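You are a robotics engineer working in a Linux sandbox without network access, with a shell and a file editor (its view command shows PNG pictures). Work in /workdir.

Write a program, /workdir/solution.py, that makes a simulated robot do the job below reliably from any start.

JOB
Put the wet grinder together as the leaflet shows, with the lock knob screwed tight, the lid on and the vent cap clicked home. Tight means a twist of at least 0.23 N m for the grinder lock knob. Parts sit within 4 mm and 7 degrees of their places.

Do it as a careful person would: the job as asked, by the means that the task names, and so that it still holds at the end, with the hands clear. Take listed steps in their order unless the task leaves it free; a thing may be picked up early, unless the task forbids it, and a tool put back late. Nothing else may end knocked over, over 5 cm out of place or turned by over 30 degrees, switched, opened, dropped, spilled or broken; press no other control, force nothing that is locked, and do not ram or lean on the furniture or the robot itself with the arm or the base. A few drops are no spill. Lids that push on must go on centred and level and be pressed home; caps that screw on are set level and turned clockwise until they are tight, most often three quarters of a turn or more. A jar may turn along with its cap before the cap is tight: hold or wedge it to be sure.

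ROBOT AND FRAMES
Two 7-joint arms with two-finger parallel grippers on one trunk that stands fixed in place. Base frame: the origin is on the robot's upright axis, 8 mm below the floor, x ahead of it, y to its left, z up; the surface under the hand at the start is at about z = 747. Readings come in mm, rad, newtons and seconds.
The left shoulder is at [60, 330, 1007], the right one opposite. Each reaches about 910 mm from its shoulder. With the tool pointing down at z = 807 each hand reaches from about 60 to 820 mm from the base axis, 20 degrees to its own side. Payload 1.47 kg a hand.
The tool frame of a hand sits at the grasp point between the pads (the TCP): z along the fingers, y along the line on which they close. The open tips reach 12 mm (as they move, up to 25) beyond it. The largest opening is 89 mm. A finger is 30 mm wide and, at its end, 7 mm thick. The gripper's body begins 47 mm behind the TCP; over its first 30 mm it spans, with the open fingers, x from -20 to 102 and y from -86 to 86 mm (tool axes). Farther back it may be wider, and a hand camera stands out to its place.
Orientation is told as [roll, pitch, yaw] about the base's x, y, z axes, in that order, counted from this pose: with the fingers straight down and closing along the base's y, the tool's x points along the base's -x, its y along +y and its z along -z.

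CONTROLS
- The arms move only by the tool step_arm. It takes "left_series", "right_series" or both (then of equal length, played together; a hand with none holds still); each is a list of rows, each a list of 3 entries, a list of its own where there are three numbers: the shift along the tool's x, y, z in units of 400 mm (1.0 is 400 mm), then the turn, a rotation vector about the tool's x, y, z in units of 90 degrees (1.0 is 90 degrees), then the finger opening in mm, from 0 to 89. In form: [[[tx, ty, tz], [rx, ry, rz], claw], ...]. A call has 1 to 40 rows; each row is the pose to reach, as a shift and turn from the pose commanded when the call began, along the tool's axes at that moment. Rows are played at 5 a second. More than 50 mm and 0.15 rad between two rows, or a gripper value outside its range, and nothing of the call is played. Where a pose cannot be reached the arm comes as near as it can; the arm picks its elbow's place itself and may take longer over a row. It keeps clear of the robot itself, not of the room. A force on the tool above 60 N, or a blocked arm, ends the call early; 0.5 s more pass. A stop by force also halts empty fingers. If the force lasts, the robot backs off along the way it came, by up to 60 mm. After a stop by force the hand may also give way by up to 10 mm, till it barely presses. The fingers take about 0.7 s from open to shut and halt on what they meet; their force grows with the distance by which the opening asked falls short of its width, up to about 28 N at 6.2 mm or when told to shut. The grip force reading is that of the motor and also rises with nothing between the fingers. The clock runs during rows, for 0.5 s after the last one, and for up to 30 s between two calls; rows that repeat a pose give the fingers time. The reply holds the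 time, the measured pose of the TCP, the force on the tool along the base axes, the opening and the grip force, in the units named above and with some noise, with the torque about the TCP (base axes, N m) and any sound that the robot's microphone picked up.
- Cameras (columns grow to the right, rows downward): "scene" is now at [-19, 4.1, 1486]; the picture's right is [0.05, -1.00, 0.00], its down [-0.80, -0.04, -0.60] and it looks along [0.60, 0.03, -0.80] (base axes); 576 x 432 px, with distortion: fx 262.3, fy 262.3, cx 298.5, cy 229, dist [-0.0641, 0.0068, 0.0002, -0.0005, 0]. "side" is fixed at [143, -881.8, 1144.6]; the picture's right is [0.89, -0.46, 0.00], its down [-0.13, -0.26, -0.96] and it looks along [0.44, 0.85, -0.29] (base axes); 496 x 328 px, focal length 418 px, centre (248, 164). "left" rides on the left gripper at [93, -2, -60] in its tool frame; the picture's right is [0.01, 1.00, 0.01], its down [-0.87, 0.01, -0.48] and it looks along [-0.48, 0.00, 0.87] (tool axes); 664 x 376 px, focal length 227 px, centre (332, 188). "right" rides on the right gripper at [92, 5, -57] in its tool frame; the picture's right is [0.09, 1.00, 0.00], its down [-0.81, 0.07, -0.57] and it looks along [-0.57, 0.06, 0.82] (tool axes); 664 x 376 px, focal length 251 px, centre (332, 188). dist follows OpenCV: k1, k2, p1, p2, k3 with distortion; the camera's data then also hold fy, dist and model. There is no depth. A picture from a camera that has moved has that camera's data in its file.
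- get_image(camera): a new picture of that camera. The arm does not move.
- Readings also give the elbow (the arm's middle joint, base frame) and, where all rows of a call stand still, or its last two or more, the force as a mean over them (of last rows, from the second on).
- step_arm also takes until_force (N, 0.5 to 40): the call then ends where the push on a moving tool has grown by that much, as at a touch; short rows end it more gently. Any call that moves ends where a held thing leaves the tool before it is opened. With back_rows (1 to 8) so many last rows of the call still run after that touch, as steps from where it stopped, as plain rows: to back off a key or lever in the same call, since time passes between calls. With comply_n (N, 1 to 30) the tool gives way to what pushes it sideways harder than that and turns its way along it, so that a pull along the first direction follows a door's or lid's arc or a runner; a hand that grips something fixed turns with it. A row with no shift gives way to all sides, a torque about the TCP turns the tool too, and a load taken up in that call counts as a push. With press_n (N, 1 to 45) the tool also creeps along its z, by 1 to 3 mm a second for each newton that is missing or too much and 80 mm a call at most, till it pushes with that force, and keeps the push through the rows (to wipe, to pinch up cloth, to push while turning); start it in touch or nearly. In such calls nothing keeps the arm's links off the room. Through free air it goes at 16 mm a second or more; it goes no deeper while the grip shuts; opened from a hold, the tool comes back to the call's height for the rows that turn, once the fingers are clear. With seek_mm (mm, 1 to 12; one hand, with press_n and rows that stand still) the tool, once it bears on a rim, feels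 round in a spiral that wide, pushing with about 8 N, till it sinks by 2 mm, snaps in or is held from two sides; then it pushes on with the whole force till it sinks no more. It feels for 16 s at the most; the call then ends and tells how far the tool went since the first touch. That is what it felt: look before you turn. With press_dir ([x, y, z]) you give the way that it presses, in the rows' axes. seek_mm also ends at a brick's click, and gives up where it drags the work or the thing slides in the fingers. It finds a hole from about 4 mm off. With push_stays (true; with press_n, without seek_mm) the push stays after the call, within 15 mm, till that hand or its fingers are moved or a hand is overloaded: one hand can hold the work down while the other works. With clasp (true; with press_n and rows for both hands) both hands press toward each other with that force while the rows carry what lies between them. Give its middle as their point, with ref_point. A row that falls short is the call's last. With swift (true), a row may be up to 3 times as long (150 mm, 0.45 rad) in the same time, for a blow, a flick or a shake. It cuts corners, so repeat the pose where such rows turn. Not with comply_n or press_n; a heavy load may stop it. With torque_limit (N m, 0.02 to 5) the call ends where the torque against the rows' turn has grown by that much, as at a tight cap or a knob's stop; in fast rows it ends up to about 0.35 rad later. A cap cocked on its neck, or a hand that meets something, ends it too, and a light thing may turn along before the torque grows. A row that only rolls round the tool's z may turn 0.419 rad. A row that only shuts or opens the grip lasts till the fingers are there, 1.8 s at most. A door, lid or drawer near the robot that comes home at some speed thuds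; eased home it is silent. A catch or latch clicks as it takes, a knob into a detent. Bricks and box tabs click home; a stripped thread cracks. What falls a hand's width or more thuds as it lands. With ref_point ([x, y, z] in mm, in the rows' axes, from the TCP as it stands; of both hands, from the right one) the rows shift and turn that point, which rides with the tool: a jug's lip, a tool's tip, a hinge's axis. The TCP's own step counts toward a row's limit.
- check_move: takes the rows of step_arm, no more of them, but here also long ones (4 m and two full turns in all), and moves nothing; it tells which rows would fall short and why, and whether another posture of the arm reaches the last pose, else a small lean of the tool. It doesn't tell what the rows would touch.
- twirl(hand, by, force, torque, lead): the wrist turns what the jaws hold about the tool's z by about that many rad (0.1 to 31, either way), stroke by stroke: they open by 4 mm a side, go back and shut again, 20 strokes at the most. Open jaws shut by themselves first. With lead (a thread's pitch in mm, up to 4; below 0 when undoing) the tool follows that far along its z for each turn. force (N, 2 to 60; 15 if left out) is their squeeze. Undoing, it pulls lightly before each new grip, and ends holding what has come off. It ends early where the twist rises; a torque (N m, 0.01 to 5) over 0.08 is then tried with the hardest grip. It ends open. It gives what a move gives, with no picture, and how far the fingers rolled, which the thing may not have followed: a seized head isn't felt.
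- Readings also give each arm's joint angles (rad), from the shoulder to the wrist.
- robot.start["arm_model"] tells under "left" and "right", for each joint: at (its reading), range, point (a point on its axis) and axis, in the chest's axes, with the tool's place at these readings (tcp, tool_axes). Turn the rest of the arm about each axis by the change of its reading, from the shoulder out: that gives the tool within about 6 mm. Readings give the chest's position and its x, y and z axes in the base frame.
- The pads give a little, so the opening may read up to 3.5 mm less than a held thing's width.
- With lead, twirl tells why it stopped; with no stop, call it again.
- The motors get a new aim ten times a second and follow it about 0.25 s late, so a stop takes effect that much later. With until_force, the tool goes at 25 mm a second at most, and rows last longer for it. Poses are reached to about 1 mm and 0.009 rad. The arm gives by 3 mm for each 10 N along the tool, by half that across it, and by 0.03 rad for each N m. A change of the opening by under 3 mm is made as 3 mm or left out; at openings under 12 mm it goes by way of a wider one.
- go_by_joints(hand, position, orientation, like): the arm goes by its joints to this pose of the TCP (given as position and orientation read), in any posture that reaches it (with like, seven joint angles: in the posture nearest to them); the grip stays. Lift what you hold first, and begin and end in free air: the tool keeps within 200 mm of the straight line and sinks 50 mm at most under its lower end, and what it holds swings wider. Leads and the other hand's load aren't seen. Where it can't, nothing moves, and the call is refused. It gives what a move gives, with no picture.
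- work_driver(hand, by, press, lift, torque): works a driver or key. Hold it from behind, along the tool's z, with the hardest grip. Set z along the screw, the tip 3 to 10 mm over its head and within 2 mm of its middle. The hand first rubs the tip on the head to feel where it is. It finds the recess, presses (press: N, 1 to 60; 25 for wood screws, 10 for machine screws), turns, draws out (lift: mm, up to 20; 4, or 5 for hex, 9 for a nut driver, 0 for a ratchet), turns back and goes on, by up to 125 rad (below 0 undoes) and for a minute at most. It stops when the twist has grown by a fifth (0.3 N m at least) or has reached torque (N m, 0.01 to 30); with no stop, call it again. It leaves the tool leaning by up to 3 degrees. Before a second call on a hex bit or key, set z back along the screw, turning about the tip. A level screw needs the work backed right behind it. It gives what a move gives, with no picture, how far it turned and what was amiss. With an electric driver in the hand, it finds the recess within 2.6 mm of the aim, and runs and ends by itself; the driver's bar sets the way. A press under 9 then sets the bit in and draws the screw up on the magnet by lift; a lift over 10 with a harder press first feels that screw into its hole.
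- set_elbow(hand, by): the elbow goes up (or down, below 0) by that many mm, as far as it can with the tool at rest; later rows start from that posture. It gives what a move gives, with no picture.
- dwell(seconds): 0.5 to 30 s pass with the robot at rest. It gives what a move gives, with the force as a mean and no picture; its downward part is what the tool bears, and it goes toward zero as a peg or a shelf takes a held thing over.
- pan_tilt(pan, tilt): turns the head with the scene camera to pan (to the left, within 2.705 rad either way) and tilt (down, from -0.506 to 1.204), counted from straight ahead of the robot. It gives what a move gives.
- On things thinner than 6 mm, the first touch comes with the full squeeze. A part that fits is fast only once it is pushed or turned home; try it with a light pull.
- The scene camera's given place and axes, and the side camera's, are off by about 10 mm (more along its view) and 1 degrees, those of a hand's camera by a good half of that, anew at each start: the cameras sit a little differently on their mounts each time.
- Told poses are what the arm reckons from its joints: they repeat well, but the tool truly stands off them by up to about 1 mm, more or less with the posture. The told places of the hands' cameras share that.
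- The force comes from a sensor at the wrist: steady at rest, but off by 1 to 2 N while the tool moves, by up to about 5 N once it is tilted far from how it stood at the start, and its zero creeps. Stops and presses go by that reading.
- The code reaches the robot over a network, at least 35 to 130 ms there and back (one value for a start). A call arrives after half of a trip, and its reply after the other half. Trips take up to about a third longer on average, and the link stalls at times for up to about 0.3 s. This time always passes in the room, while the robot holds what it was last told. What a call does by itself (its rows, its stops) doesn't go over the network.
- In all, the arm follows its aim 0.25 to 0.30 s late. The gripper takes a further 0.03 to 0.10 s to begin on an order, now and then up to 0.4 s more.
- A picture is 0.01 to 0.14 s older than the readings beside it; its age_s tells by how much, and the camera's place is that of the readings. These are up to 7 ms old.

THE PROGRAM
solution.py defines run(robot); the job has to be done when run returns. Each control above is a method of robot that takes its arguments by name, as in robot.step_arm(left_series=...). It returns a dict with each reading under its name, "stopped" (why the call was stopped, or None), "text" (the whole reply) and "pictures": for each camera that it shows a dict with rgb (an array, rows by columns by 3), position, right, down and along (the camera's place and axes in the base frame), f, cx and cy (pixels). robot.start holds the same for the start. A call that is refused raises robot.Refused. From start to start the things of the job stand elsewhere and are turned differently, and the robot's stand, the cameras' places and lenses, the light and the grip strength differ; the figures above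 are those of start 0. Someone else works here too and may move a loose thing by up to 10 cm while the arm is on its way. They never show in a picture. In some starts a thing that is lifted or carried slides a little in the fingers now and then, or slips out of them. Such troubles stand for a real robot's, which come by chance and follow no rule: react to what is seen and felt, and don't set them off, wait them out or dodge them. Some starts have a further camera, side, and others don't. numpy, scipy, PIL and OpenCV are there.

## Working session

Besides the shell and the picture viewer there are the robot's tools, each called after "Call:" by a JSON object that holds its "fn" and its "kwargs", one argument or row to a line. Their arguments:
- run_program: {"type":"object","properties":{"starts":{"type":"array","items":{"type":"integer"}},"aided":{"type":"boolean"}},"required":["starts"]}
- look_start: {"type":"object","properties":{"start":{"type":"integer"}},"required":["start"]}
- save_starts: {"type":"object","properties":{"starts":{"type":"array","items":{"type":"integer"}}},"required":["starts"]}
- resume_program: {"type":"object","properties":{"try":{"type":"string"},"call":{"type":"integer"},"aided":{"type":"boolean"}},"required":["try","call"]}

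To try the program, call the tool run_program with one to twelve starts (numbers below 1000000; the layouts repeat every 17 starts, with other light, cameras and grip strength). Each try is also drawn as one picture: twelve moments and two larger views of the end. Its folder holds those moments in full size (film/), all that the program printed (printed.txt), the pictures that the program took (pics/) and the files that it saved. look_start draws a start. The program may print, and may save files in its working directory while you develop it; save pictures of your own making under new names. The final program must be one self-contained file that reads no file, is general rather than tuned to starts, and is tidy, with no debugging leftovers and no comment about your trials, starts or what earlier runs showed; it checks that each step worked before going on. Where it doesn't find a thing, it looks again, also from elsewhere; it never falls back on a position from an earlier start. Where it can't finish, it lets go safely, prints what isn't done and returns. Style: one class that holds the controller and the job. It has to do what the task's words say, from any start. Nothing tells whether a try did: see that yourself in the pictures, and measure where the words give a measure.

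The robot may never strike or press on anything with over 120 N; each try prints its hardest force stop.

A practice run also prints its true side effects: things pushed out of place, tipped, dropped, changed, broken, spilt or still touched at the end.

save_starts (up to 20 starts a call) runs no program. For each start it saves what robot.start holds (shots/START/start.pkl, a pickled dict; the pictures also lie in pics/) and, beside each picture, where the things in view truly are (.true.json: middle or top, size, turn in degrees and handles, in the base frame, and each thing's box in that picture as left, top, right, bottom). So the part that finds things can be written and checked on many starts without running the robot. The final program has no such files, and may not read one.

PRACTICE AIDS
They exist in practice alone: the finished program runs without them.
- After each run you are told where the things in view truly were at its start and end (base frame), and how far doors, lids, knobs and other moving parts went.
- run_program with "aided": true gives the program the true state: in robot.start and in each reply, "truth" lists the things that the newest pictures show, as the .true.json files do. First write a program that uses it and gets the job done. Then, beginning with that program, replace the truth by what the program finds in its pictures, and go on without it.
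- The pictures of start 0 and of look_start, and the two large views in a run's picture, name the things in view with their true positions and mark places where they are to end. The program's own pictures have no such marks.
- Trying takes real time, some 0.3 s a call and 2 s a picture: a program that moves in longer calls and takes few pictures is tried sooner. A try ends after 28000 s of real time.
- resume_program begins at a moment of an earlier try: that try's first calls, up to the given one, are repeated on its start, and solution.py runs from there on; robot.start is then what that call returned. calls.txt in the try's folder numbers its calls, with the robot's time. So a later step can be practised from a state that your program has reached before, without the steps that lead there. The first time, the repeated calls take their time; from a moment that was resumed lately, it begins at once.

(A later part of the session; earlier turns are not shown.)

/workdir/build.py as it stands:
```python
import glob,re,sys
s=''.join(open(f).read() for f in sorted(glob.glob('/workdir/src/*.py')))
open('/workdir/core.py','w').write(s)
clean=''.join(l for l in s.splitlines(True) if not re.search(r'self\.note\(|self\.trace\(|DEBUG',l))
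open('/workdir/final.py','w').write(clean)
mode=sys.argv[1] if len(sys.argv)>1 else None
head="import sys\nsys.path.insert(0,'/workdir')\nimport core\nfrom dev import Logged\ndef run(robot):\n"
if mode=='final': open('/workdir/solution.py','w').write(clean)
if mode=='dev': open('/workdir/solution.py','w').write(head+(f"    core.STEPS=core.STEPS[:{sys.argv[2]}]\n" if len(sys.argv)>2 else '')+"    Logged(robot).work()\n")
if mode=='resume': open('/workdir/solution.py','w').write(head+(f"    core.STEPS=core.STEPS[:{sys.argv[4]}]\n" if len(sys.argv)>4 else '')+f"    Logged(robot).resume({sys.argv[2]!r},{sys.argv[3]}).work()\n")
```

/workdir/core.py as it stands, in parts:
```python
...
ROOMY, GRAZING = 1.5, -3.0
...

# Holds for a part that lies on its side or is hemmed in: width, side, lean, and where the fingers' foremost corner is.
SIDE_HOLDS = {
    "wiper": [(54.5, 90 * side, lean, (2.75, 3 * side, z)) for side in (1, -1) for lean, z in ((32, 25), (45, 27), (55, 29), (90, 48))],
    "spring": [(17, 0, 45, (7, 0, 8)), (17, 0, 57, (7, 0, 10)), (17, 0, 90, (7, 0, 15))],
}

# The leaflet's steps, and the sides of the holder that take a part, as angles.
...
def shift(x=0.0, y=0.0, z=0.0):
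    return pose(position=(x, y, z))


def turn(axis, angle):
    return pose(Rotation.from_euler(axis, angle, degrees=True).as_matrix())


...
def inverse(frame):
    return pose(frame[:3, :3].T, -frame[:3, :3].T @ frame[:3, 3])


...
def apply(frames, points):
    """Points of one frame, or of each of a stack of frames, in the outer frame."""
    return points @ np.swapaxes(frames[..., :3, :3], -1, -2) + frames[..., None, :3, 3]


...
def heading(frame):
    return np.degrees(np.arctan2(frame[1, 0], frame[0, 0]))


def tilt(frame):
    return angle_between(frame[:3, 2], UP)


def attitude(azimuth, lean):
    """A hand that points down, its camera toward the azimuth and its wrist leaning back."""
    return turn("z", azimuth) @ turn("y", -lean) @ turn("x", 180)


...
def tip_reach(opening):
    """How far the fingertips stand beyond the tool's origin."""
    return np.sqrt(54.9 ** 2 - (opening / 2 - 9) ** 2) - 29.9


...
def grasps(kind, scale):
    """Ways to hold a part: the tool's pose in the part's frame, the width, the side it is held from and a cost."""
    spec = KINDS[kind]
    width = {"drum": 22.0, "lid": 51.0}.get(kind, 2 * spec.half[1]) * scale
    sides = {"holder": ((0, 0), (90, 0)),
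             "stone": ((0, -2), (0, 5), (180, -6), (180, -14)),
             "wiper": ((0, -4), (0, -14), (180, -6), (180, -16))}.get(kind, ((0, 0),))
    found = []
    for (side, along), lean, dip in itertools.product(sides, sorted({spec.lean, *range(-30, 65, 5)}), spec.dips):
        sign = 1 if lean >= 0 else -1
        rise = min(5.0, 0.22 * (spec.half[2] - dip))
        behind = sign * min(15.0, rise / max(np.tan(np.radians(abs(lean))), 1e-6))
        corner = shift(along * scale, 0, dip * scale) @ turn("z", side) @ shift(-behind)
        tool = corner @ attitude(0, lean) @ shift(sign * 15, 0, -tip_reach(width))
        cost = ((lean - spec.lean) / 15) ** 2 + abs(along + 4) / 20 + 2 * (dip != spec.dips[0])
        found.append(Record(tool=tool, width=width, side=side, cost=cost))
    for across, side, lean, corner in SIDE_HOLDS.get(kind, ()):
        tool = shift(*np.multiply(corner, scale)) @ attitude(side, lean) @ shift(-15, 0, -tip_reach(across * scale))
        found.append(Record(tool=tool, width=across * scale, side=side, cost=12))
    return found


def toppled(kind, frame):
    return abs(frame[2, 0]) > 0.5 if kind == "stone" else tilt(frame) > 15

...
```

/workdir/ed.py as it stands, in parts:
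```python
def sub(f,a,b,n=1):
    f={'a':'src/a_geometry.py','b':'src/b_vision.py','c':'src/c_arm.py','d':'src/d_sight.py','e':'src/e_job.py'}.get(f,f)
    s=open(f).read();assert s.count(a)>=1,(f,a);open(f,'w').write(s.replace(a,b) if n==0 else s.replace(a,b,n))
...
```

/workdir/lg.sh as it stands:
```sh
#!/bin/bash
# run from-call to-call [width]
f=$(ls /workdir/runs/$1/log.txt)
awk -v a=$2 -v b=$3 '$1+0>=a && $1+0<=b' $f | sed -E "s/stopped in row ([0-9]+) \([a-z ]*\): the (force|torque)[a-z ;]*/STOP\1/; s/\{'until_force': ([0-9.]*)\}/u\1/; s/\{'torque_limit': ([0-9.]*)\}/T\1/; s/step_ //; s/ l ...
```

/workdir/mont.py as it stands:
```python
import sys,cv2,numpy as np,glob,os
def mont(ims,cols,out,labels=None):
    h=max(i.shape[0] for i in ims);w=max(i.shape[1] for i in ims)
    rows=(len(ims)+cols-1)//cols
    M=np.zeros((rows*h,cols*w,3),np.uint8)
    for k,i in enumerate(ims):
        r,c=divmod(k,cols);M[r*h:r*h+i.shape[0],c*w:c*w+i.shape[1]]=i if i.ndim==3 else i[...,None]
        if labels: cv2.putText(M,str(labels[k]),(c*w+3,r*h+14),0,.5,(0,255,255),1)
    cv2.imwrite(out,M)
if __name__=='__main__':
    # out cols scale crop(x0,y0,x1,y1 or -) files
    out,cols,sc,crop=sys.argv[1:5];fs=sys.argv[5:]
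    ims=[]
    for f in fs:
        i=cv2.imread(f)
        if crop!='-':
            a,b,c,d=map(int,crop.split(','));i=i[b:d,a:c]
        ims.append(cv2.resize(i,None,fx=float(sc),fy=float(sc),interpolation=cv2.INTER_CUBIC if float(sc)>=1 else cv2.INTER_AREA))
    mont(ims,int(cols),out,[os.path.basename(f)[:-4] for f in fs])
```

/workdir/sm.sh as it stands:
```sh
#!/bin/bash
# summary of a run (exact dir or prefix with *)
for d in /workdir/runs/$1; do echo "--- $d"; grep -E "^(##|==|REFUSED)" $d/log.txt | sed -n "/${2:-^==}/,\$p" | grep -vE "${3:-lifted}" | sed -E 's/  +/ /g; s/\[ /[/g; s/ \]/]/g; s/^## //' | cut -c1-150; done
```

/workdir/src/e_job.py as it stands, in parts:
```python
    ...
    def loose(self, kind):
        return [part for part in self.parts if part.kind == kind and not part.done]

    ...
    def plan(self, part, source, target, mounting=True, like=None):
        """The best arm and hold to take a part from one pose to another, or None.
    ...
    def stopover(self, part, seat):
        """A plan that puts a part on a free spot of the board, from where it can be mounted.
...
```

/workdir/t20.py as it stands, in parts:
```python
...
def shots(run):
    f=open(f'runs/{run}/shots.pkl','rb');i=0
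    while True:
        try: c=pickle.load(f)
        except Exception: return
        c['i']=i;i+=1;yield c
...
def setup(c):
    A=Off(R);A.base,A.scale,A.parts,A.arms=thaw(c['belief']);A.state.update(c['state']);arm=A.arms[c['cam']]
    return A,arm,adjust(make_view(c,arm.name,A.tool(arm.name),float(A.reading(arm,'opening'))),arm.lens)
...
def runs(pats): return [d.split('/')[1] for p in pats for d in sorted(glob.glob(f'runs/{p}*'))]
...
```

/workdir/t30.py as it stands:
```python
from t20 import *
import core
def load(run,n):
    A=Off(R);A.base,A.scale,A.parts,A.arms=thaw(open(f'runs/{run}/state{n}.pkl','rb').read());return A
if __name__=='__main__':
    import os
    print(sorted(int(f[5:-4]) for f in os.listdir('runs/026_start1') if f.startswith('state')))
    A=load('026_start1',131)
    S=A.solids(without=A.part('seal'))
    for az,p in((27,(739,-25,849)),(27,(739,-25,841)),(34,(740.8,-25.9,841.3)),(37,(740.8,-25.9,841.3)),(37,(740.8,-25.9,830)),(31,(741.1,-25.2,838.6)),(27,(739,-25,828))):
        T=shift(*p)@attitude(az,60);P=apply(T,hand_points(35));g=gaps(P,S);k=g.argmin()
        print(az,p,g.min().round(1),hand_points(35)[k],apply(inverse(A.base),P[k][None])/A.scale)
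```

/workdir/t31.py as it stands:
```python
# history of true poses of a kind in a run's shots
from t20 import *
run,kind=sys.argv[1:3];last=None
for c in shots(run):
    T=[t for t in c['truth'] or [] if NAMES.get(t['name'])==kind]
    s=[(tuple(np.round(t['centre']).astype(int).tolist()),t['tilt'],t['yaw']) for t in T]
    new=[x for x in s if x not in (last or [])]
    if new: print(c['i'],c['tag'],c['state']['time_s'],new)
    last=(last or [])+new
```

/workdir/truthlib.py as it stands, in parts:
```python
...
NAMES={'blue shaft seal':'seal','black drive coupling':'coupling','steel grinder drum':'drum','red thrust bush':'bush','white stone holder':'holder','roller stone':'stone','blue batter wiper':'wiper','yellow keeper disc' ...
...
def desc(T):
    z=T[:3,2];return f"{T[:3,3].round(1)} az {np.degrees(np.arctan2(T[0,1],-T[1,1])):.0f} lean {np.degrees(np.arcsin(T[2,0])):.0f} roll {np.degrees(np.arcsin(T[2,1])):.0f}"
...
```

```bash
cd /workdir && cat ov2.py; cat t20.py; grep -n "wiper" src/b_vision.py
```

```text
from t20 import *
from vlib import overlay
from mont import mont
# run:kind:shot ... truth overlay
ims=[];lab=[]
for a in sys.argv[1:]:
    run,k,n=a.split(':');c=next(c for c in shots(run) if c['i']==int(n));A,arm,v=setup(c)
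    P=min([true_pose(t,A.base,A.scale)[1] for t in c['truth'] if NAMES.get(t['name'])==k],key=lambda P:np.linalg.norm((P-v.tool)[:3,3]))
    ims.append(overlay(v,[(k,P,A.scale)],size=320,margin=14));lab.append(a)
mont(ims,4,'v/a.png',lab)
# offline: in-hand fits on saved shots.  usage: t20.py kind-regex runs...
import sys,re,glob,pickle
from truthlib import *
class R: start=pickle.load(open('shots/0/start.pkl','rb'))
def shots(run):
    f=open(f'runs/{run}/shots.pkl','rb');i=0
    while True:
        try: c=pickle.load(f)
        except Exception: return
        c['i']=i;i+=1;yield c
class Off(Assembler):
    def trace(s,what,kind,score=0,P=None,Q=None): s.last=(score,P,Q)
    def note(s,*a): pass
def setup(c):
    A=Off(R);A.base,A.scale,A.parts,A.arms=thaw(c['belief']);A.state.update(c['state']);arm=A.arms[c['cam']]
    return A,arm,adjust(make_view(c,arm.name,A.tool(arm.name),float(A.reading(arm,'opening'))),arm.lens)
def true(c,kind,P):
    T=[t for t in c['truth'] or [] if NAMES.get(t['name'])==kind]
    return min(T,key=lambda t:np.linalg.norm(t['centre']-P[:3,3])) if T else None
def runs(pats): return [d.split('/')[1] for p in pats for d in sorted(glob.glob(f'runs/{p}*'))]
if __name__=='__main__':
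  for run in runs(sys.argv[2:]):
    for c in shots(run):
        if 'belief' not in c or not re.search(sys.argv[1],c['tag']) or not pickle.loads(c['belief'])[3][c['cam']].held: continue
        A,arm,v=setup(c);B=v.tool@arm.hold;A.sight_held(arm,v);P=v.tool@arm.hold;t=true(c,arm.held.kind,P)
        ax=turn("z", heading(v.tool @ turn("z", 90)) - 90)[:3,:3]
        if t: print(run,c['i'],arm.held.kind,round(A.last[0],2),'before',((B[:3,3]-t['centre'])@ax).round(1),'after',((P[:3,3]-t['centre'])@ax).round(1),'tilt',round(angle_between(P[:3,2],UP),1),t['tilt'])
59:    "wiper": [extrusion(mirrored((30, 5.65), (25.3, 5.65), (25.3, 2.1), (13, 2.1)), -20, 27.5),
84:    "wiper": ((-0.52, 0.3, -0.4), (0.35, 0.18, 1.2)),
```

```bash
cd /workdir && cat > t44.py <<'E'
# crops round the wipers: run:shot ...
from t20 import *
from mont import mont
ims=[];lab=[]
for a in sys.argv[1:]:
    run,n=a.split(':');c=next(c for c in shots(run) if c['i']==int(n))
    T=[t for t in c['truth'] if NAMES.get(t['name'])=='wiper']
    m=np.mean([t['centre'] for t in T],0)-c['position']
    u,v=c['cx']+c['f']*(m@c['right'])/(m@c['along']),c['cy']+c['f']*(m@c['down'])/(m@c['along'])
    r=int(c['f']*85/(m@c['along']))
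    im=np.pad(np.array(c['rgb']),((300,300),(300,300),(0,0)))[int(v)+300-r:int(v)+300+r,int(u)+300-r:int(u)+300+r]
    ims.append(cv2.resize(im,(400,400),interpolation=cv2.INTER_CUBIC));lab.append(a)
mont(ims,3,'v/a.png',lab)
E
python t44.py 028_start7:47 028_start7:51 028_start7:52 028_start15:38 028_start15:44 028_start15:54; sed -n 30,100p src/b_vision.py
```

```text
                  rim=corners[sides] + shares[:, None] * after[sides], along=unit(after[sides]),
                  heights=np.arange(low + spacing / 2, high, spacing),
                  size=np.hypot(np.linalg.norm(outer, axis=1).max(), (high - low) / 2))


def tube(radius, low, high, bore=0.0, **more):
    return extrusion(ring(radius), low, high, ring(bore) if bore else None, **more)


AXLE = turn("y", 90)
BOARD, BOARD_HALF = shift(-80.2, -37.5), np.array([196.5, 375.5])
SHAPES = {
    "fingers": [extrusion(quartered((half_x, half_y)), low, high, frame=shift(y=side * (WIDE_OPEN / 2 + y)), sharp=high == 0)
                for half_x, half_y, y, low, high in ((15, 3.5, 4.3, -38, 0), (11, 4, 11.8, -45, -12)) for side in (1, -1)],
    "base": [extrusion(quartered((94, 120), (69, 145.5)), 0, DECK - 0.5, frame=shift(y=-46.9), sharp=False),
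             extrusion(quartered((79, 42)), DECK, TOWER_TOP, frame=shift(y=SOCKET_Y), sharp=False),
             tube(56.5, DECK - 2, DECK + 0.8), tube(20.7, TOWER_TOP - 1, SOCKET_TOP, 16.2, frame=shift(y=SOCKET_Y)),
             tube(7.5, DECK, ROUND_TOP), extrusion(quartered((3.75, 6.6)), ROUND_TOP - 1, FLATS_TOP),
             tube(3.6, FLATS_TOP - 1, SHAFT_TOP)],
    "seal": [tube(16.9, -5.65, 5.65, 8.4)],
    "coupling": [extrusion(ring(24.5, 12, 1.0), -8.5, 8.5, ring(8.4))],
    "drum": [tube(90, 46.8, 47.2, 86.2), tube(88.4, -46.1, 47, 86.4), tube(10.7, -46.1, 23.8, 7.7),
             tube(87, -46.1, -27, 7.9, sharp=False)],
    "bush": [tube(20.7, -5.65, 5.65, 12.6)],
    "holder": [extrusion(quartered((17.5, 10.4), (24.5, 10.4), (24.5, 4.8), (27.7, 4.8), (27.7, 13.1), (9.3, 13.1),
                                   (9.3, 27.7), (3, 27.7), (3, 24), (6.7, 24), (6.7, 17.3)),
                         -27.3, 27.3, quartered((6.8, 4)))],
    "stone": [tube(30.8, -24.5, 11.3, frame=AXLE), tube(28.5, -27, 13.8, frame=AXLE),
              tube(3.75, 13, 24, frame=AXLE), tube(9, 23, 26.8, frame=AXLE)],
    "wiper": [extrusion(mirrored((30, 5.65), (25.3, 5.65), (25.3, 2.1), (13, 2.1)), -20, 27.5),
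              extrusion(mirrored((14, 5.65), (-24.5, 5.65)), 15.5, 30.5),
              extrusion(mirrored((14, 2.35), (-27.5, 2.35)), -31.5, 16)],
    "keeper": [tube(27.2, -5.2, 5.2, 4.6)],
    "spring": [tube(8, -9.8, 9.5, 5.9)],
    "collar": [tube(13.1, -5.2, 5.2, 4.6)],
    "knob": [extrusion(ring(15.8, 8, 0.9), -3, 9.3)],
    "lid": [tube(25.5, 1, 21.6, 22.5), tube(91, -14, -12, 90.9)],
    "vent": [tube(23.5, -7.5, 7.5)],
}
SHAPES["bench"] = [*SHAPES["base"], extrusion(quartered(BOARD_HALF), -0.5, 0, frame=BOARD)]
SHAPES["grinder"] = [*SHAPES["base"], tube(90, RIM_TOP - 0.2, RIM_TOP + 0.2, 86.2)]

# The middle and the spread of each thing's redness, blueness and brightness.
COLOURS = {
    **dict.fromkeys(("base", "bench", "grinder", "fingers"), ((0, 0, 0), (9, 9, 9))),
    **dict.fromkeys(("coupling", "knob"), ((0, 0, -1.4), (0.15, 0.13, 0.75))),
    **dict.fromkeys(("disc", "vent"), ((0, 0, -0.05), (0.13, 0.13, 0.6))),
    "housing": ((0.6, 0.07, -0.3), (0.42, 0.13, 0.8)),
    "board": ((-0.31, -0.14, -0.65), (0.17, 0.15, 0.7)),
    "seal": ((-0.34, 0.58, -0.6), (0.22, 0.2, 1.2)),
    "drum": ((0, 0, -0.55), (0.17, 0.15, 0.8)),
    "bush": ((0.85, -0.25, -0.25), (0.32, 0.45, 0.8)),
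    "holder": ((0, 0, -0.1), (0.13, 0.13, 0.8)),
    "stone": ((0, 0, -0.8), (0.12, 0.12, 1.1)),
    "wiper": ((-0.52, 0.3, -0.4), (0.35, 0.18, 1.2)),
    "keeper": ((0.17, -0.95, -0.05), (0.2, 0.55, 0.55)),
    "spring": ((-0.02, 0, -0.6), (0.16, 0.15, 1.1)),
    "collar": ((0.23, -0.78, -0.7), (0.2, 0.33, 0.9)),
    "lid": ((0.72, 0.03, -0.75), (0.37, 0.17, 0.7)),
}


def cross2(a, b):
    return a[..., 0] * b[..., 1] - a[..., 1] * b[..., 0]


def placed(kind, frame, scale):
    """The solids of a thing with their placements in the room."""
    return [(solid, frame @ np.diag([scale, scale, scale, 1]) @ solid.frame) for solid in SHAPES[kind]]
```

View /workdir/v/a.png

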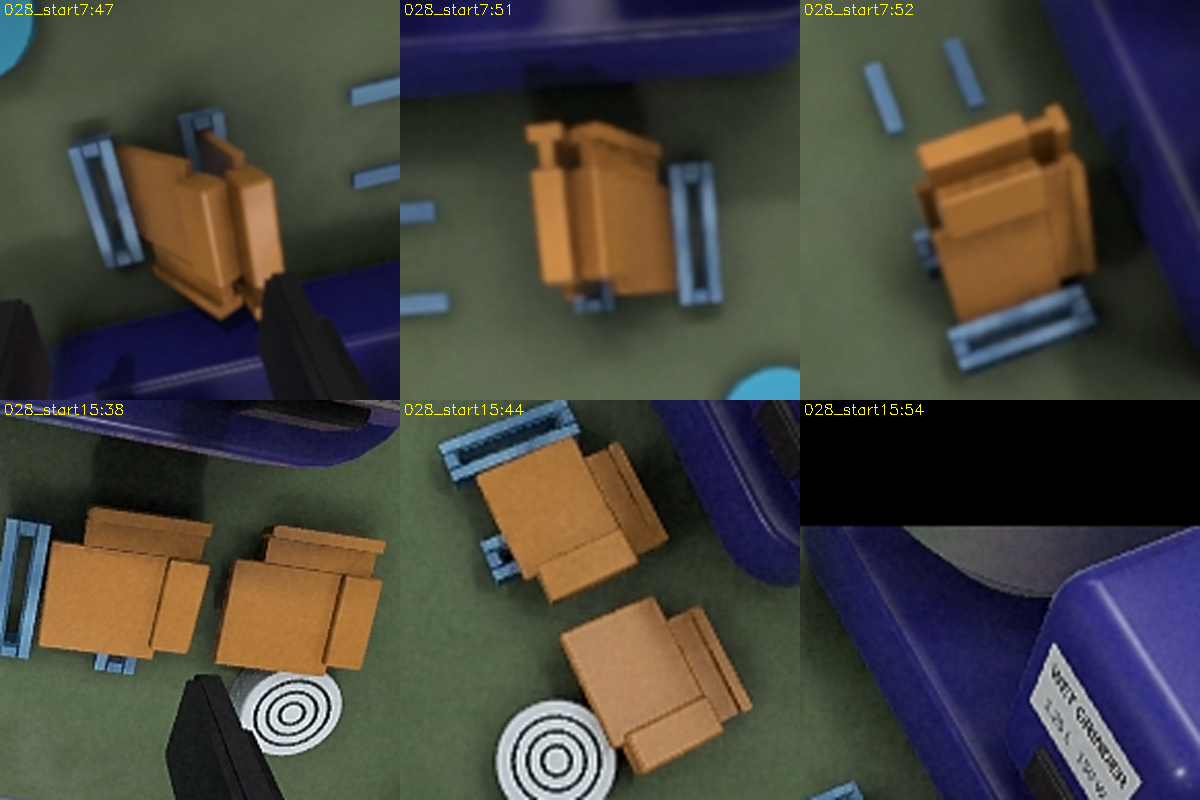

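```bash
cd /workdir && cat > t45.py <<'E'
from t20 import *
seen=set()
for run in runs(['028','026','027']):
    n=run.split('start')[1]
    if n in seen: continue
    seen.add(n)
    S=list(shots(run));A=None
    for c in S:
        if c['tag']!='survey': A=setup(c)[0];break
    if A is None: continue
    H={}
    for c in S:
        if c['tag']=='keeper':break
        for t in c['truth'] or []:
            if NAMES.get(t['name'])=='wiper':
                p=apply(inverse(A.base),np.array([t['centre']],float))[0]/A.scale
                if p[2]>40: continue
                k=t.get('id') or min(H,key=lambda k:abs(k[1]-p[1]),default=None)
                if k is None or (abs(k[1]-p[1])>15 and len(H)<2): k=(round(p[0]),round(p[1]),round(t['yaw']-heading(A.base))%180)
                H.setdefault(k,[]).append((int(c['state']['time_s']),t['tilt']))
    out=[]
    for k,h in H.items():
        ch=[x for i,x in enumerate(h) if i==0 or x[1]!=h[i-1][1]]
        out.append(f"{k} "+' '.join(f'{a}:{b}' for a,b in ch)+f' ..{h[-1][0]}')
    print(n,' | '.join(out))
E
timeout 550 python t45.py
```

```text
1 (-147, -105, 168) 10:0 ..579 | (-155, -143, 179) 10:0 ..532
11 (-156, -64, 177) 10:0 ..545 | (-153, -131, 0) 10:1 ..592
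12 (-153, -85, 0) 10:1 ..636 | (-153, -132, 0) 10:1 ..588
13 (-151, -110, 7) 9:0 ..615 | (-152, -143, 179) 9:0 ..569
15 (-156, -98, 7) 10:1 175:3 230:4 392:5 494:6 551:90 ..800 | (-151, -157, 166) 10:0 551:90 ..678
16 (-156, -101, 4) 10:0 ..614 | (-153, -132, 0) 10:1 ..659
3 (-151, -72, 176) 10:0 ..553 | (-151, -132, 0) 10:1 ..600
4 (-161, -68, 10) 9:0 ..526 | (-155, -116, 8) 9:0 ..478
5 (-155, -104, 4) 9:0 ..506 | (-153, -132, 0) 9:1 ..559
6 (-153, -63, 177) 9:0 ..557 | (-151, -113, 1) 9:0 ..510
7 (-153, -84, 0) 9:1 528:7 ..655 | (-155, -118, 171) 9:1 161:2 239:4 425:5 528:30 ..655
8 (-147, -72, 178) 9:0 ..524 | (-152, -132, 0) 9:1 ..567
2 (-153, -85, 0) 9:1 ..522 | (-168, -111, 178) 9:0 ..472
9 (-163, -62, 16) 10:0 ..591 | (-152, -130, 0) 10:1 ..543
```

```bash
cd /workdir && cat ed.py t28.py && python - <<'E'
from ed import *
sub('a','''# Holds for a part that lies on its side or is hemmed in: width, side, lean, and where the fingers' foremost corner is.
SIDE_HOLDS = {
    "wiper": [(54.5, 90 * side, lean, (2.75, 3 * side, z)) for side in (1, -1) for lean, z in ((32, 25), (45, 27), (55, 29), (90, 48))],
    "spring": [(17, 0, 45, (7, 0, 8)), (17, 0, 57, (7, 0, 10)), (17, 0, 90, (7, 0, 15))],
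}
''','''# Holds for a part that has toppled or is hemmed in: width, side, lean, and where the fingers' foremost corner is.
SIDE_HOLDS = {
    "wiper": [(54.5, 90 * side, lean, (2.75, 3 * side, z)) for side in (1, -1)
              for lean, z in ((0, 14), (16, 19), (32, 25), (45, 27), (55, 29), (90, 48))],
    "spring": [(17, 0, 45, (7, 0, 8)), (17, 0, 57, (7, 0, 10)), (17, 0, 90, (7, 0, 15))],
}
''')
sub('a','''        found.append(Record(tool=tool, width=across * scale, side=side, cost=12))
''','''        found.append(Record(tool=tool, width=across * scale, side=side, cost=12))
    for face, side, lean in itertools.product((90, -90), (0, 180), (0, 15, 30)) if kind == "wiper" else ():
        corner = turn("x", face) @ shift(-4, 0, -3) @ turn("z", side) @ shift(lean / 3 - 15)
        tool = corner @ attitude(0, lean) @ shift(15, 0, -tip_reach(62 * scale))
        found.append(Record(tool=tool, width=62 * scale, side=None, cost=12 + lean / 15))
''')
E
python build.py; cat > t46.py <<'E'
from t30 import *
import time
for run,n in (('028_start7',367),('028_start15',327),('028_start15',387)):
  for margin in (ROOMY,GRAZING):
    A=load(run,n)
    for p in A.loose('wiper'):
        A.margin=margin;t=time.time()
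        taken=[q.slot for q in A.parts if q.kind=='wiper' and q.done]
        p.slot=[s for s in (0,180) if s not in taken][0]
        seat=A.seat(p)
        try:
            pl=A.plan(p,p.pose,seat) or A.stopover(p,seat)
            print(run,n,margin,round(tilt(p.pose)),'direct' if pl.target is seat else ('stop',round(tilt(pl.target)),bool(pl.onward)),pl.arm.name,round(pl.hold.width),desc(pl.take.tool),round(pl.cost,1),round(time.time()-t,1))
        except Setback as e: print(run,n,margin,round(tilt(p.pose)),e,round(time.time()-t,1))
E
OMP_NUM_THREADS=1 timeout 550 python t46.py
```

```text
def sub(f,a,b,n=1):
    f={'a':'src/a_geometry.py','b':'src/b_vision.py','c':'src/c_arm.py','d':'src/d_sight.py','e':'src/e_job.py'}.get(f,f)
    s=open(f).read();assert s.count(a)>=1,(f,a);open(f,'w').write(s.replace(a,b) if n==0 else s.replace(a,b,n))
def method(f,name,new):
    import re
    f={'a':'src/a_geometry.py','b':'src/b_vision.py','c':'src/c_arm.py','d':'src/d_sight.py','e':'src/e_job.py'}.get(f,f)
    s=open(f).read();m=re.search(r'^( *)def '+name+r'\(.*\n(?:\1 .*\n|\n(?=\1 ))*',s,re.M);assert m,name
    open(f,'w').write(s[:m.start()]+new+s[m.end():])
# fake runs with one toppled part: t28.py kind seed0 seed1
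from fake import *
kind=sys.argv[1]
def go(n):
    t=time.time()
    if n<0: A=Fake(open('tmp.pkl','rb').read())
    else:
        A=Fake(layout(n));g=np.random.default_rng(n)
        for k in STEPS[:STEPS.index(kind)]:
            p=A.loose(k)[0];p.slot=SLOTS.get(k,(0,0))[len(A.loose(k))-1];p.pose=A.seat(p);p.done=True
        p=A.loose(kind)[0];so=A.solids(without=p);T=TOPPLED.get(kind,[('x',90)]);T=[t for t in T if abs(t[1])==90]
        for _ in range(999):
            P=shift(*p.pose[:2,3]+g.normal(0,35,2),A.level(KINDS[kind].half[kind=='wiper']))@turn('z',g.uniform(0,360))@turn(*T[g.integers(len(T))])
            pts=apply(P,A.skin(kind));pts[:,2]=A.level(-3)
            if gaps(pts,so[2:]).min()>3 and gaps(pts,so[1:2]).max()<0: break
        p.pose=P
    o=io.StringIO();r='ok'
    with contextlib.redirect_stdout(o):
      try:
        for k in STEPS:
            if k==kind: A.mount(k)
      except Setback as e: r='FAIL'
    return n,A.base[:2,3].round(),(inverse(A.base)@P)[:2,3].round() if n>=0 else '',r,A.out[:2],A.info,round(time.time()-t)
from multiprocessing import Pool
for r in Pool(2).imap(go,range(int(sys.argv[2]),int(sys.argv[3]))): print(*r,flush=True)
028_start7 367 1.5 0 ('stop', 0, True) right 57 [ 439.  -163.7  824.3] az -102 lean 0 roll 0 15.7 7.1
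028_start7 367 1.5 29 ('stop', 0, False) right 57 [ 432.1 -201.2  825.6] az 79 lean -13 roll 0 13.8 6.6
028_start7 367 -3.0 0 direct right 57 [ 439.  -163.7  824.3] az -102 lean 0 roll 0 24.7 0.4
028_start7 367 -3.0 29 direct right 57 [ 433.  -196.8  822.8] az 79 lean -29 roll 0 25.6 0.3
028_start15 327 1.5 90 ('stop', 90, False) left 63 [ 538.9 -112.7  777. ] az 175 lean 0 roll -0 15.6 4.6
028_start15 327 1.5 91 direct right 55 [ 540.3 -219.7  777.7] az -95 lean -36 roll 8 21.9 0.2
028_start15 327 -3.0 90 ('stop', 90, False) left 63 [ 538.9 -112.7  777. ] az 175 lean 0 roll -0 15.6 4.6
028_start15 327 -3.0 91 direct right 55 [ 540.3 -219.7  777.7] az -95 lean -36 roll 8 21.9 0.2
028_start15 387 1.5 90 ('stop', 90, False) left 63 [ 539.1 -113.   776.7] az 175 lean 0 roll 0 17.5 4.7
028_start15 387 -3.0 90 ('stop', 90, False) left 63 [ 539.1 -113.   776.7] az 175 lean 0 roll 0 17.5 4.7
```

```bash
cd /workdir && grep -n "face, side, lean" -A4 src/a_geometry.py && cat fake.py && cat solution.py && ls runs/028_start7 runs/028_start15 | tr '\n' ' '
```

```text
329:    for face, side, lean in itertools.product((90, -90), (0, 180), (0, 15, 30)) if kind == "wiper" else ():
330-        corner = turn("x", face) @ shift(-4, 0, -3) @ turn("z", side) @ shift(lean / 3 - 15)
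331-        tool = corner @ attitude(0, lean) @ shift(15, 0, -tip_reach(62 * scale))
332-        found.append(Record(tool=tool, width=62 * scale, side=None, cost=12 + lean / 15))
333-    return found
# kinematic stand-in for the robot: checks the planning on real and random layouts.  fake.py real | seed0 n
import sys,copy,glob,io,contextlib,time,traceback
from t20 import *
import core
def track(arm,j,goal):
    j=j.copy()
    for _ in range(12):
        f,p,a=forward(arm,j[None]);e=np.r_[(goal[:3,3]-f[0,:3,3])/300,Rotation.from_matrix(goal[:3,:3]@f[0,:3,:3].T).as_rotvec()]
        if np.linalg.norm(e)<.001: break
        J=np.c_[np.cross(a[0],f[0,:3,3]-p[0])/300,a[0]].T
        j=np.clip(j+J.T@np.linalg.solve(J@J.T+.001*np.eye(6),e),arm.limits[:,0]+.05,arm.limits[:,1]-.05)
    return j,np.linalg.norm(e)<.01
class Fake(Off):
    def __init__(s,belief):
        super().__init__(R);s.base,s.scale,s.parts,s.arms=thaw(belief);s.out=[];s.info=[]
        for a in s.arms.values(): s.put(a,a.rest,postures(a,a.rest)[0][0]);a.aim=a.rest
    def put(s,a,T,j):
        s.state[a.name+'_position']=T[:3,3];s.state[a.name+'_orientation']=Rotation.from_matrix(T[:3,:3]@np.diag([-1.,1,-1])).as_euler('xyz');s.state[a.name+'_joint angles']=j
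    def follow(s,a,poses,**k):
        j=s.reading(a,'joint angles');s.state['heard']='snap'
        for P,Q in zip([a.aim,*poses],poses):
            assert distance(P,Q)<=50 and Rotation.from_matrix(P[:3,:3].T@Q[:3,:3]).magnitude()<.15 and len(poses)<=40
            j,ok=track(a,j,Q)
            if not ok: s.out.append('REACH:'+s.kind+':'+[f.name for f in traceback.extract_stack() if f.name not in('glide','nudge','follow')][-1]);a.aim=P;return False
            s.put(a,Q,j)
        a.aim=poses[-1];s.state[a.name+'_opening']=a.width if a.held else a.claw;return True
    def call(s,control,hand,position,orientation,like):
        a=s.arms[hand];j=np.array(like)
        if j[5]<-.2 or abs(j-s.reading(a,'joint angles')).max()>3: raise Setback('refused')
        s.put(a,pose(Rotation.from_euler('xyz',orientation).as_matrix()@np.diag([-1.,1,-1]),position),j);return {'stopped':None}
    def survey(s): pass
    def picture(s,a): return 1
    def sight(s,*a): return True
    def sight_held(s,*a): pass
    def sight_base(s,*a): return True
    def sight_seated(s,part,seat,views):
        if part.kind!='seal': part.pose=seat
        return True
    def find_again(s,part,*a,**k): return part.pose is not None
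    def seize(s,a,part,hold):
        a.held,a.hold,a.width=part,inverse(hold.tool),hold.width;a.source=a.aim@a.hold;s.grip(a,hold.width-10)
    def lower(s,a,final,short):
        s.heard='snap';s.info.append(f"{a.held.kind[:3]}{a.name[0].upper()}{desc(final).split('lean ')[1].replace(' roll ','/').replace('/-0','').replace('/0','')}"+(f'+{short}' if short else ''))
        return s.glide(a,shift(z=short)@final)
    def push_home(s,p): super().push_home(p);p.pose=s.seat(p)
    def screw(s,a):
        k=a.held;k.pose,a.held=a.aim@a.hold,None;ax=s.base[:3,3];st,n=s.strokes(a,k,ax);s.info.append(f'stroke{n}')
        e=a.aim;s.orbit(a,ax,heading(st@inverse(a.aim)));s.orbit(a,ax,-n-24);s.orbit(a,ax,heading(e@inverse(a.aim)))
    def stopover(s,*a):
        r=super().stopover(*a);s.info.append('PIVOT');return r
    def trace(s,what,kind,*a):
        s.out.append(s.kind+': '+what[:3]+' '+kind)
        if len(s.out)>2: raise Setback('stop')
    def mount(s,kind): s.kind=kind;super().mount(kind)
def real(): return {f.split('start')[1].split('/')[0]:open(f,'rb').read() for f in sorted(glob.glob('runs/02[4-9]*/state4[0-4].pkl')+glob.glob('runs/03*/state4[0-4].pkl'))}
def layout(seed):
    g=np.random.default_rng(seed);A=Fake(open('runs/024_start0/state42.pkl','rb').read());A.scale=g.uniform(.97,1.06)
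    A.base=shift(g.uniform(575,760),g.uniform(-135,140),g.uniform(742,761))@turn('z',g.uniform(-12,12))
    for p in A.parts: p.pose=None
    ys={'stone':[4,101],'wiper':[-130.5,-84]}
    for p in sorted(A.parts,key=lambda p:p.kind not in('drum','lid','stone','wiper')):
        k=p.kind;h=KINDS[k].half;y0=ys[k].pop() if k in ys else 0
        for _ in range(999):
            if k=='stone': x,y,a=-159+g.normal(0,3),y0+g.normal(0,5),g.choice([-90,90])+g.normal(0,3)
            elif k=='wiper': x,y,a=-156+g.normal(0,5),y0+g.normal(0,12),g.choice([0,0,0,0,180])+g.normal(0,6)
            elif k in('drum','lid'): x,y,a=g.uniform(-20,70),(g.uniform(255,345) if k=='drum' else g.uniform(-440,-295)),0
            else: x,y,a=g.uniform(-300,-110),(g.uniform(50,365) if k in('seal','coupling','bush','holder') else g.uniform(-460,-140)),g.uniform(0,360)
            if k not in('stone','wiper','drum','lid') and g.random()<.08: y=g.uniform(-460,365)
            b=(abs(np.array([x,y])-BOARD[:2,3])-BOARD_HALF).max()
            if 0<b<h[0]:
                if k not in('drum','lid'): continue
                b=0
            P=A.place(x,y,h[2]+TABLE*(b>0))@turn('z',a);pts=apply(P,A.skin(k));so=A.solids()
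            if P[0,3]>285 and gaps(np.c_[pts[:,:2],np.full(len(pts),A.level(-20))],so[5:11]+so[15:] if k in ys else so[2:]).min()>13: break
        p.pose=P
    return pickle.dumps((A.base,A.scale,A.parts,A.arms))
def one(a):
    n,b=a;A=Fake(b or layout(n));o=io.StringIO()
    with contextlib.redirect_stdout(o): A.work()
    t=o.getvalue();return n,A.base[:2,3].round(),'ok' if 'together' in t else 'FAIL',A.out,t.count('left out'),' '.join(A.info)
if __name__=='__main__':
    from multiprocessing import Pool
    verbose=sys.argv[1]=='real' or ',' in sys.argv[1]
    jobs=[j for j in real().items() if len(sys.argv)<3 or j[0] in sys.argv[2:]] if sys.argv[1]=='real' else [(n,None) for n in (eval(sys.argv[1]) if verbose else range(int(sys.argv[1]),int(sys.argv[2])))]
    good=0
    for r in Pool(2).imap(one,jobs):
        good+=r[2]=='ok'
        if verbose or r[3] or r[4] or r[2]!='ok': print(*r[:6 if verbose else 5],flush=True)
    print(good,'of',len(jobs))
import sys
sys.path.insert(0,'/workdir')
import core
from dev import Logged
def run(robot):
    Logged(robot).work()
runs/028_start15: calls.txt film film.png log.txt pics printed.txt shots.pkl solution.py state120.pkl state153.pkl state185.pkl state222.pkl state257.pkl state289.pkl state314.pkl state327.pkl state378.pkl state387.pkl state396.pkl state42.pkl state88.pkl  runs/028_start7: calls.txt film film.png log.txt pics printed.txt shots.pkl solution.py state139.pkl state152.pkl state198.pkl state229.pkl state264.pkl state308.pkl state335.pkl state357.pkl state367.pkl state376.pkl state42.pkl state87.pkl state92.pkl 
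```

```bash
cd /workdir && grep -H "SETBACK" runs/0{1,2}*/log.txt | sed -E 's/runs.//; s/.log.txt:##//' | grep -v "no hold" | cut -c1-110; ./lg.sh 028_start7 132 141 140
```

```text
021_start4 55 SETBACK the robot refused a move (it found no way there; nothing moved)
021_start4 85 SETBACK the robot refused a move (it found no way there; nothing moved)
021_start4 115 SETBACK the robot refused a move (it found no way there; nothing moved)
021_start4 145 SETBACK the robot refused a move (it found no way there; nothing moved)
021_start4 175 SETBACK the robot refused a move (it found no way there; nothing moved)
021_start4 205 SETBACK the robot refused a move (it found no way there; nothing moved)
021_start4 235 SETBACK the robot refused a move (it found no way there; nothing moved)
021_start4 265 SETBACK the robot refused a move (it found no way there; nothing moved)
021_start4 295 SETBACK the robot refused a move (it found no way there; nothing moved)
021_start4 325 SETBACK the robot refused a move (it found no way there; nothing moved)
023_start0 453 SETBACK the stone is not where it was
023_start0 488 SETBACK the stone is not where it was
023_start0 502 SETBACK the stone is not where it was
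023_start0 518 SETBACK the stone is not where it was
023_start0 532 SETBACK the stone is not where it was
023_start0 558 SETBACK the stone is not where it was
023_start4 325 SETBACK the bush sticks above its place
023_start4 460 SETBACK the bush sticks above its place
023_start4 586 SETBACK the bush sticks above its place
023_start4 717 SETBACK the bush sticks above its place
023_start4 851 SETBACK the bush sticks above its place
023_start4 980 SETBACK the bush sticks above its place
023_start4 1049 SETBACK the fingers met something at the bush
023_start4 1060 SETBACK the fingers met something at the bush
023_start4 1071 SETBACK the fingers met something at the bush
024_start0 270 SETBACK the drum sticks above its place
024_start4 290 SETBACK the left hand has no free way
024_start4 300 SETBACK the right hand has no free way
024_start4 434 SETBACK the keeper is not where it was
025_start1 56 SETBACK the right hand can't follow its way
025_start1 87 SETBACK the left hand can't follow its way
025_start14 54 SETBACK the left hand has no free way
025_start3 76 SETBACK the seal is not to be seen
025_start3 76 SETBACK the seal is not to be seen
025_start3 76 SETBACK the seal is not to be seen
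025_start7 104 SETBACK the left hand can't follow its way
025_start7 386 SETBACK the fingers met something at the wiper
025_start7 410 SETBACK the fingers met something at the wiper
025_start7 434 SETBACK the fingers met something at the wiper
026_start1 49 SETBACK the seal is not where it was
026_start1 299 SETBACK the holder is not where it was
026_start1 449 SETBACK the holder is not where it was
026_start1 487 SETBACK the holder is not where it was
026_start1 532 SETBACK the holder is not where it was
026_start12 308 SETBACK the bush sticks above its place
026_start12 436 SETBACK the bush sticks above its place
026_start12 853 SETBACK the collar is not where it was
026_start12 1113 SETBACK the lid is not where it was
026_start13 72 SETBACK the robot refused a move (row 1 steps farther than a row can; nothing moved)
026_start15 77 SETBACK the robot refused a move (row 1 steps farther than a row can; nothing moved)
026_start2 538 SETBACK the knob sticks above its place
026_start3 204 SETBACK the right hand was stopped on its way
026_start3 228 SETBACK the right hand was stopped on its way
026_start5 190 SETBACK the holder is not where it was
026_start5 334 SETBACK the wiper is not where it was
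026_start5 355 SETBACK the right hand was stopped on its way
026_start7 286 SETBACK a wiper has begun to lean
026_start7 313 SETBACK the fingers met something at the wiper
026_start8 335 SETBACK a wiper has begun to lean
026_start8 353 SETBACK a wiper has begun to lean
026_start8 415 SETBACK the wiper does not stay in one place
026_start8 447 SETBACK the wiper does not stay in one place
026_start8 475 SETBACK the holder is not where it was
028_start1 753 SETBACK the vent is not where it was
028_start15 314 SETBACK the fingers missed the wiper
028_start16 50 SETBACK the seal is not where it was
028_start5 398 SETBACK the spring is not where it was
028_start7 92 SETBACK the coupling is not where it was
028_start7 152 SETBACK the drum slipped out of the fingers
028_start7 357 SETBACK the wiper does not stay in one place
132 l [ 600. -126.7 899. ] az 4 45 -0 F [-0.4,-0.1,0.2] [0.01,-0.04,-0.04] o 54.7 0.0 
133 l [ 598.8 -127.1 918.8] az 4 45 -0 F [-0.2,-0.2,0.1] [0.03,-0.03,-0.02] o 54.7 0.1 u6 
134 l [ 598.7 -127.1 1018.4] az 4 45 -0 F [-0.2,-0.2,0.1] [0.03,-0.02,-0.02] o 54.7 0.1 
135 go_by l [ 535. -149.5 1027.7] az 4 45 -0 F [-0.3,-0.2,0.0] [0.04,-0.04,0.0] o 54.7 0.1 
136 go_by l [512. -82.1 901.2] az -25 52 -0 F [-0.4,-0.6,0.5] [0.09,0.0,0.04] o 54.7 0.1 
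137 l [512.4 -82.9 902. ] az -25 52 -0 F [-0.5,-0.7,0.4] [0.1,-0.01,0.05] o 88.8 0.1 
140 l [512.4 -82.9 902. ] az -25 52 -0 F [-0.4,-0.6,0.6] [0.11,0.02,0.04] o 59.5 0.1 
141 l [ 511.8 -82.4 1059.9] az -25 52 -0 F [-0.5,-0.7,0.0] [0.1,-0.04,0.06] o 59.5 0.1 
```

```bash
cd /workdir && ./lg.sh 028_start7 146 156 140; ./sm.sh 028_start7 '== .* drum' x | head -14; python t31.py 028_start7 drum
```

```text
148 l [727.4 167.7 828.2] az -89 40 0 F [-0.6,-1.0,0.6] [0.2,-0.06,0.05] o 36.8 0.1 u3 
149 l [726.9 167.8 823.7] az -89 40 0 F [-0.4,-1.0,0.4] [0.18,-0.04,0.03] o 36.8 0.1 u3 
150 l [726.9 167.9 823.7] az -90 40 -0 F [-0.6,-1.0,0.5] [0.18,-0.11,0.0] o 24.0 27.7 
151 l [726.6 168. 835.8] az -90 40 0 F [-0.7,-1.2,-7.4] [0.25,-0.02,0.02] o 24.0 28.1 
152 l [727.2 168.4 877.5] az -90 40 0 F [-0.5,-1.0,0.4] [0.17,-0.05,0.04] o 12.8 0.1 stopped in row 2 (left hand): the held thing left the t
153 l [726.8 168.5 916.9] az -89 40 -0 F [-0.8,-1.0,0.2] [0.16,-0.09,0.07] o 12.8 0.1 
154 go_by l [668.2 215.7 980.3] az -44 27 -0 F [-0.1,-0.1,0.2] [0.03,-0.03,0.0] o 12.8 0.0 
155 l [668.4 215.6 980. ] az -44 27 -0 F [0.1,-0.5,-0.2] [0.07,-0.01,0.01] o 88.8 0.2 
--- /workdir/runs/028_start7
== 139 drum sim 239.7 real 539 calls 356
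144 p24 sight drum 0.39 [58.4 287.2 46.1] t 0.0 err [0.2 -0.6 -0.4] tilt 0
147 p25 sight drum 0.38 [58.4 287.5 46.1] t 0.0 err [0.3 -0.3 -0.4] tilt 0
152 SETBACK the drum slipped out of the fingers
170 p29 sight drum 0.48 [60.3 288.1 46.1] t 0.0 err [0.3 0. -0.4] tilt 0
173 p30 sight drum 0.42 [60.3 288.3 46.1] t 0.0 err [0.4 0.2 -0.4] tilt 0
178 drum lifted [60.1 288.8 97.5] err [0.3 -0.2 0.7] tilt 0 yaw 75.0
182 p31 held drum 0.33 [8.3 -31.5 307.] t 0.2 moved [-0. 0.2 -1.4] err [-0.4 -0.3 -0.7] tilt 0
184 drum hover [-0. 0.5 279.8] err [0.7 0.5 -0.3] tilt 0 yaw 108.0
190 drum lowered True 0.0/0 r az 94 lean 40 roll -0 [-0.1 0. 125.4] err [0.5 0. -0.9] tilt 0 yaw 108.0
198 p32 base base 0.47 [0.5 -0. -0.] t 0.0 dyaw 0.0
198 p32 seated drum 0.51 [0.1 -0. 125.2] t 0.1 moved [0.1 -0. -0.1] err [0.2 -0.1 -1.1] tilt 0
== 198 bush sim 332.4 real 656 calls 469
0 survey 9.6 [((727, 158, 804), 0, 74.0)]
26 drum 264.4 [((729, 158, 804), 0, 75.0)]
31 drum 305.4 [((610, -161, 1079), 0, 108.0)]
32 drum 332.4 [((608, -127, 888), 0, 108.0)]
44 stone 528.2 [((607, -127, 888), 0, 108.0)]
```

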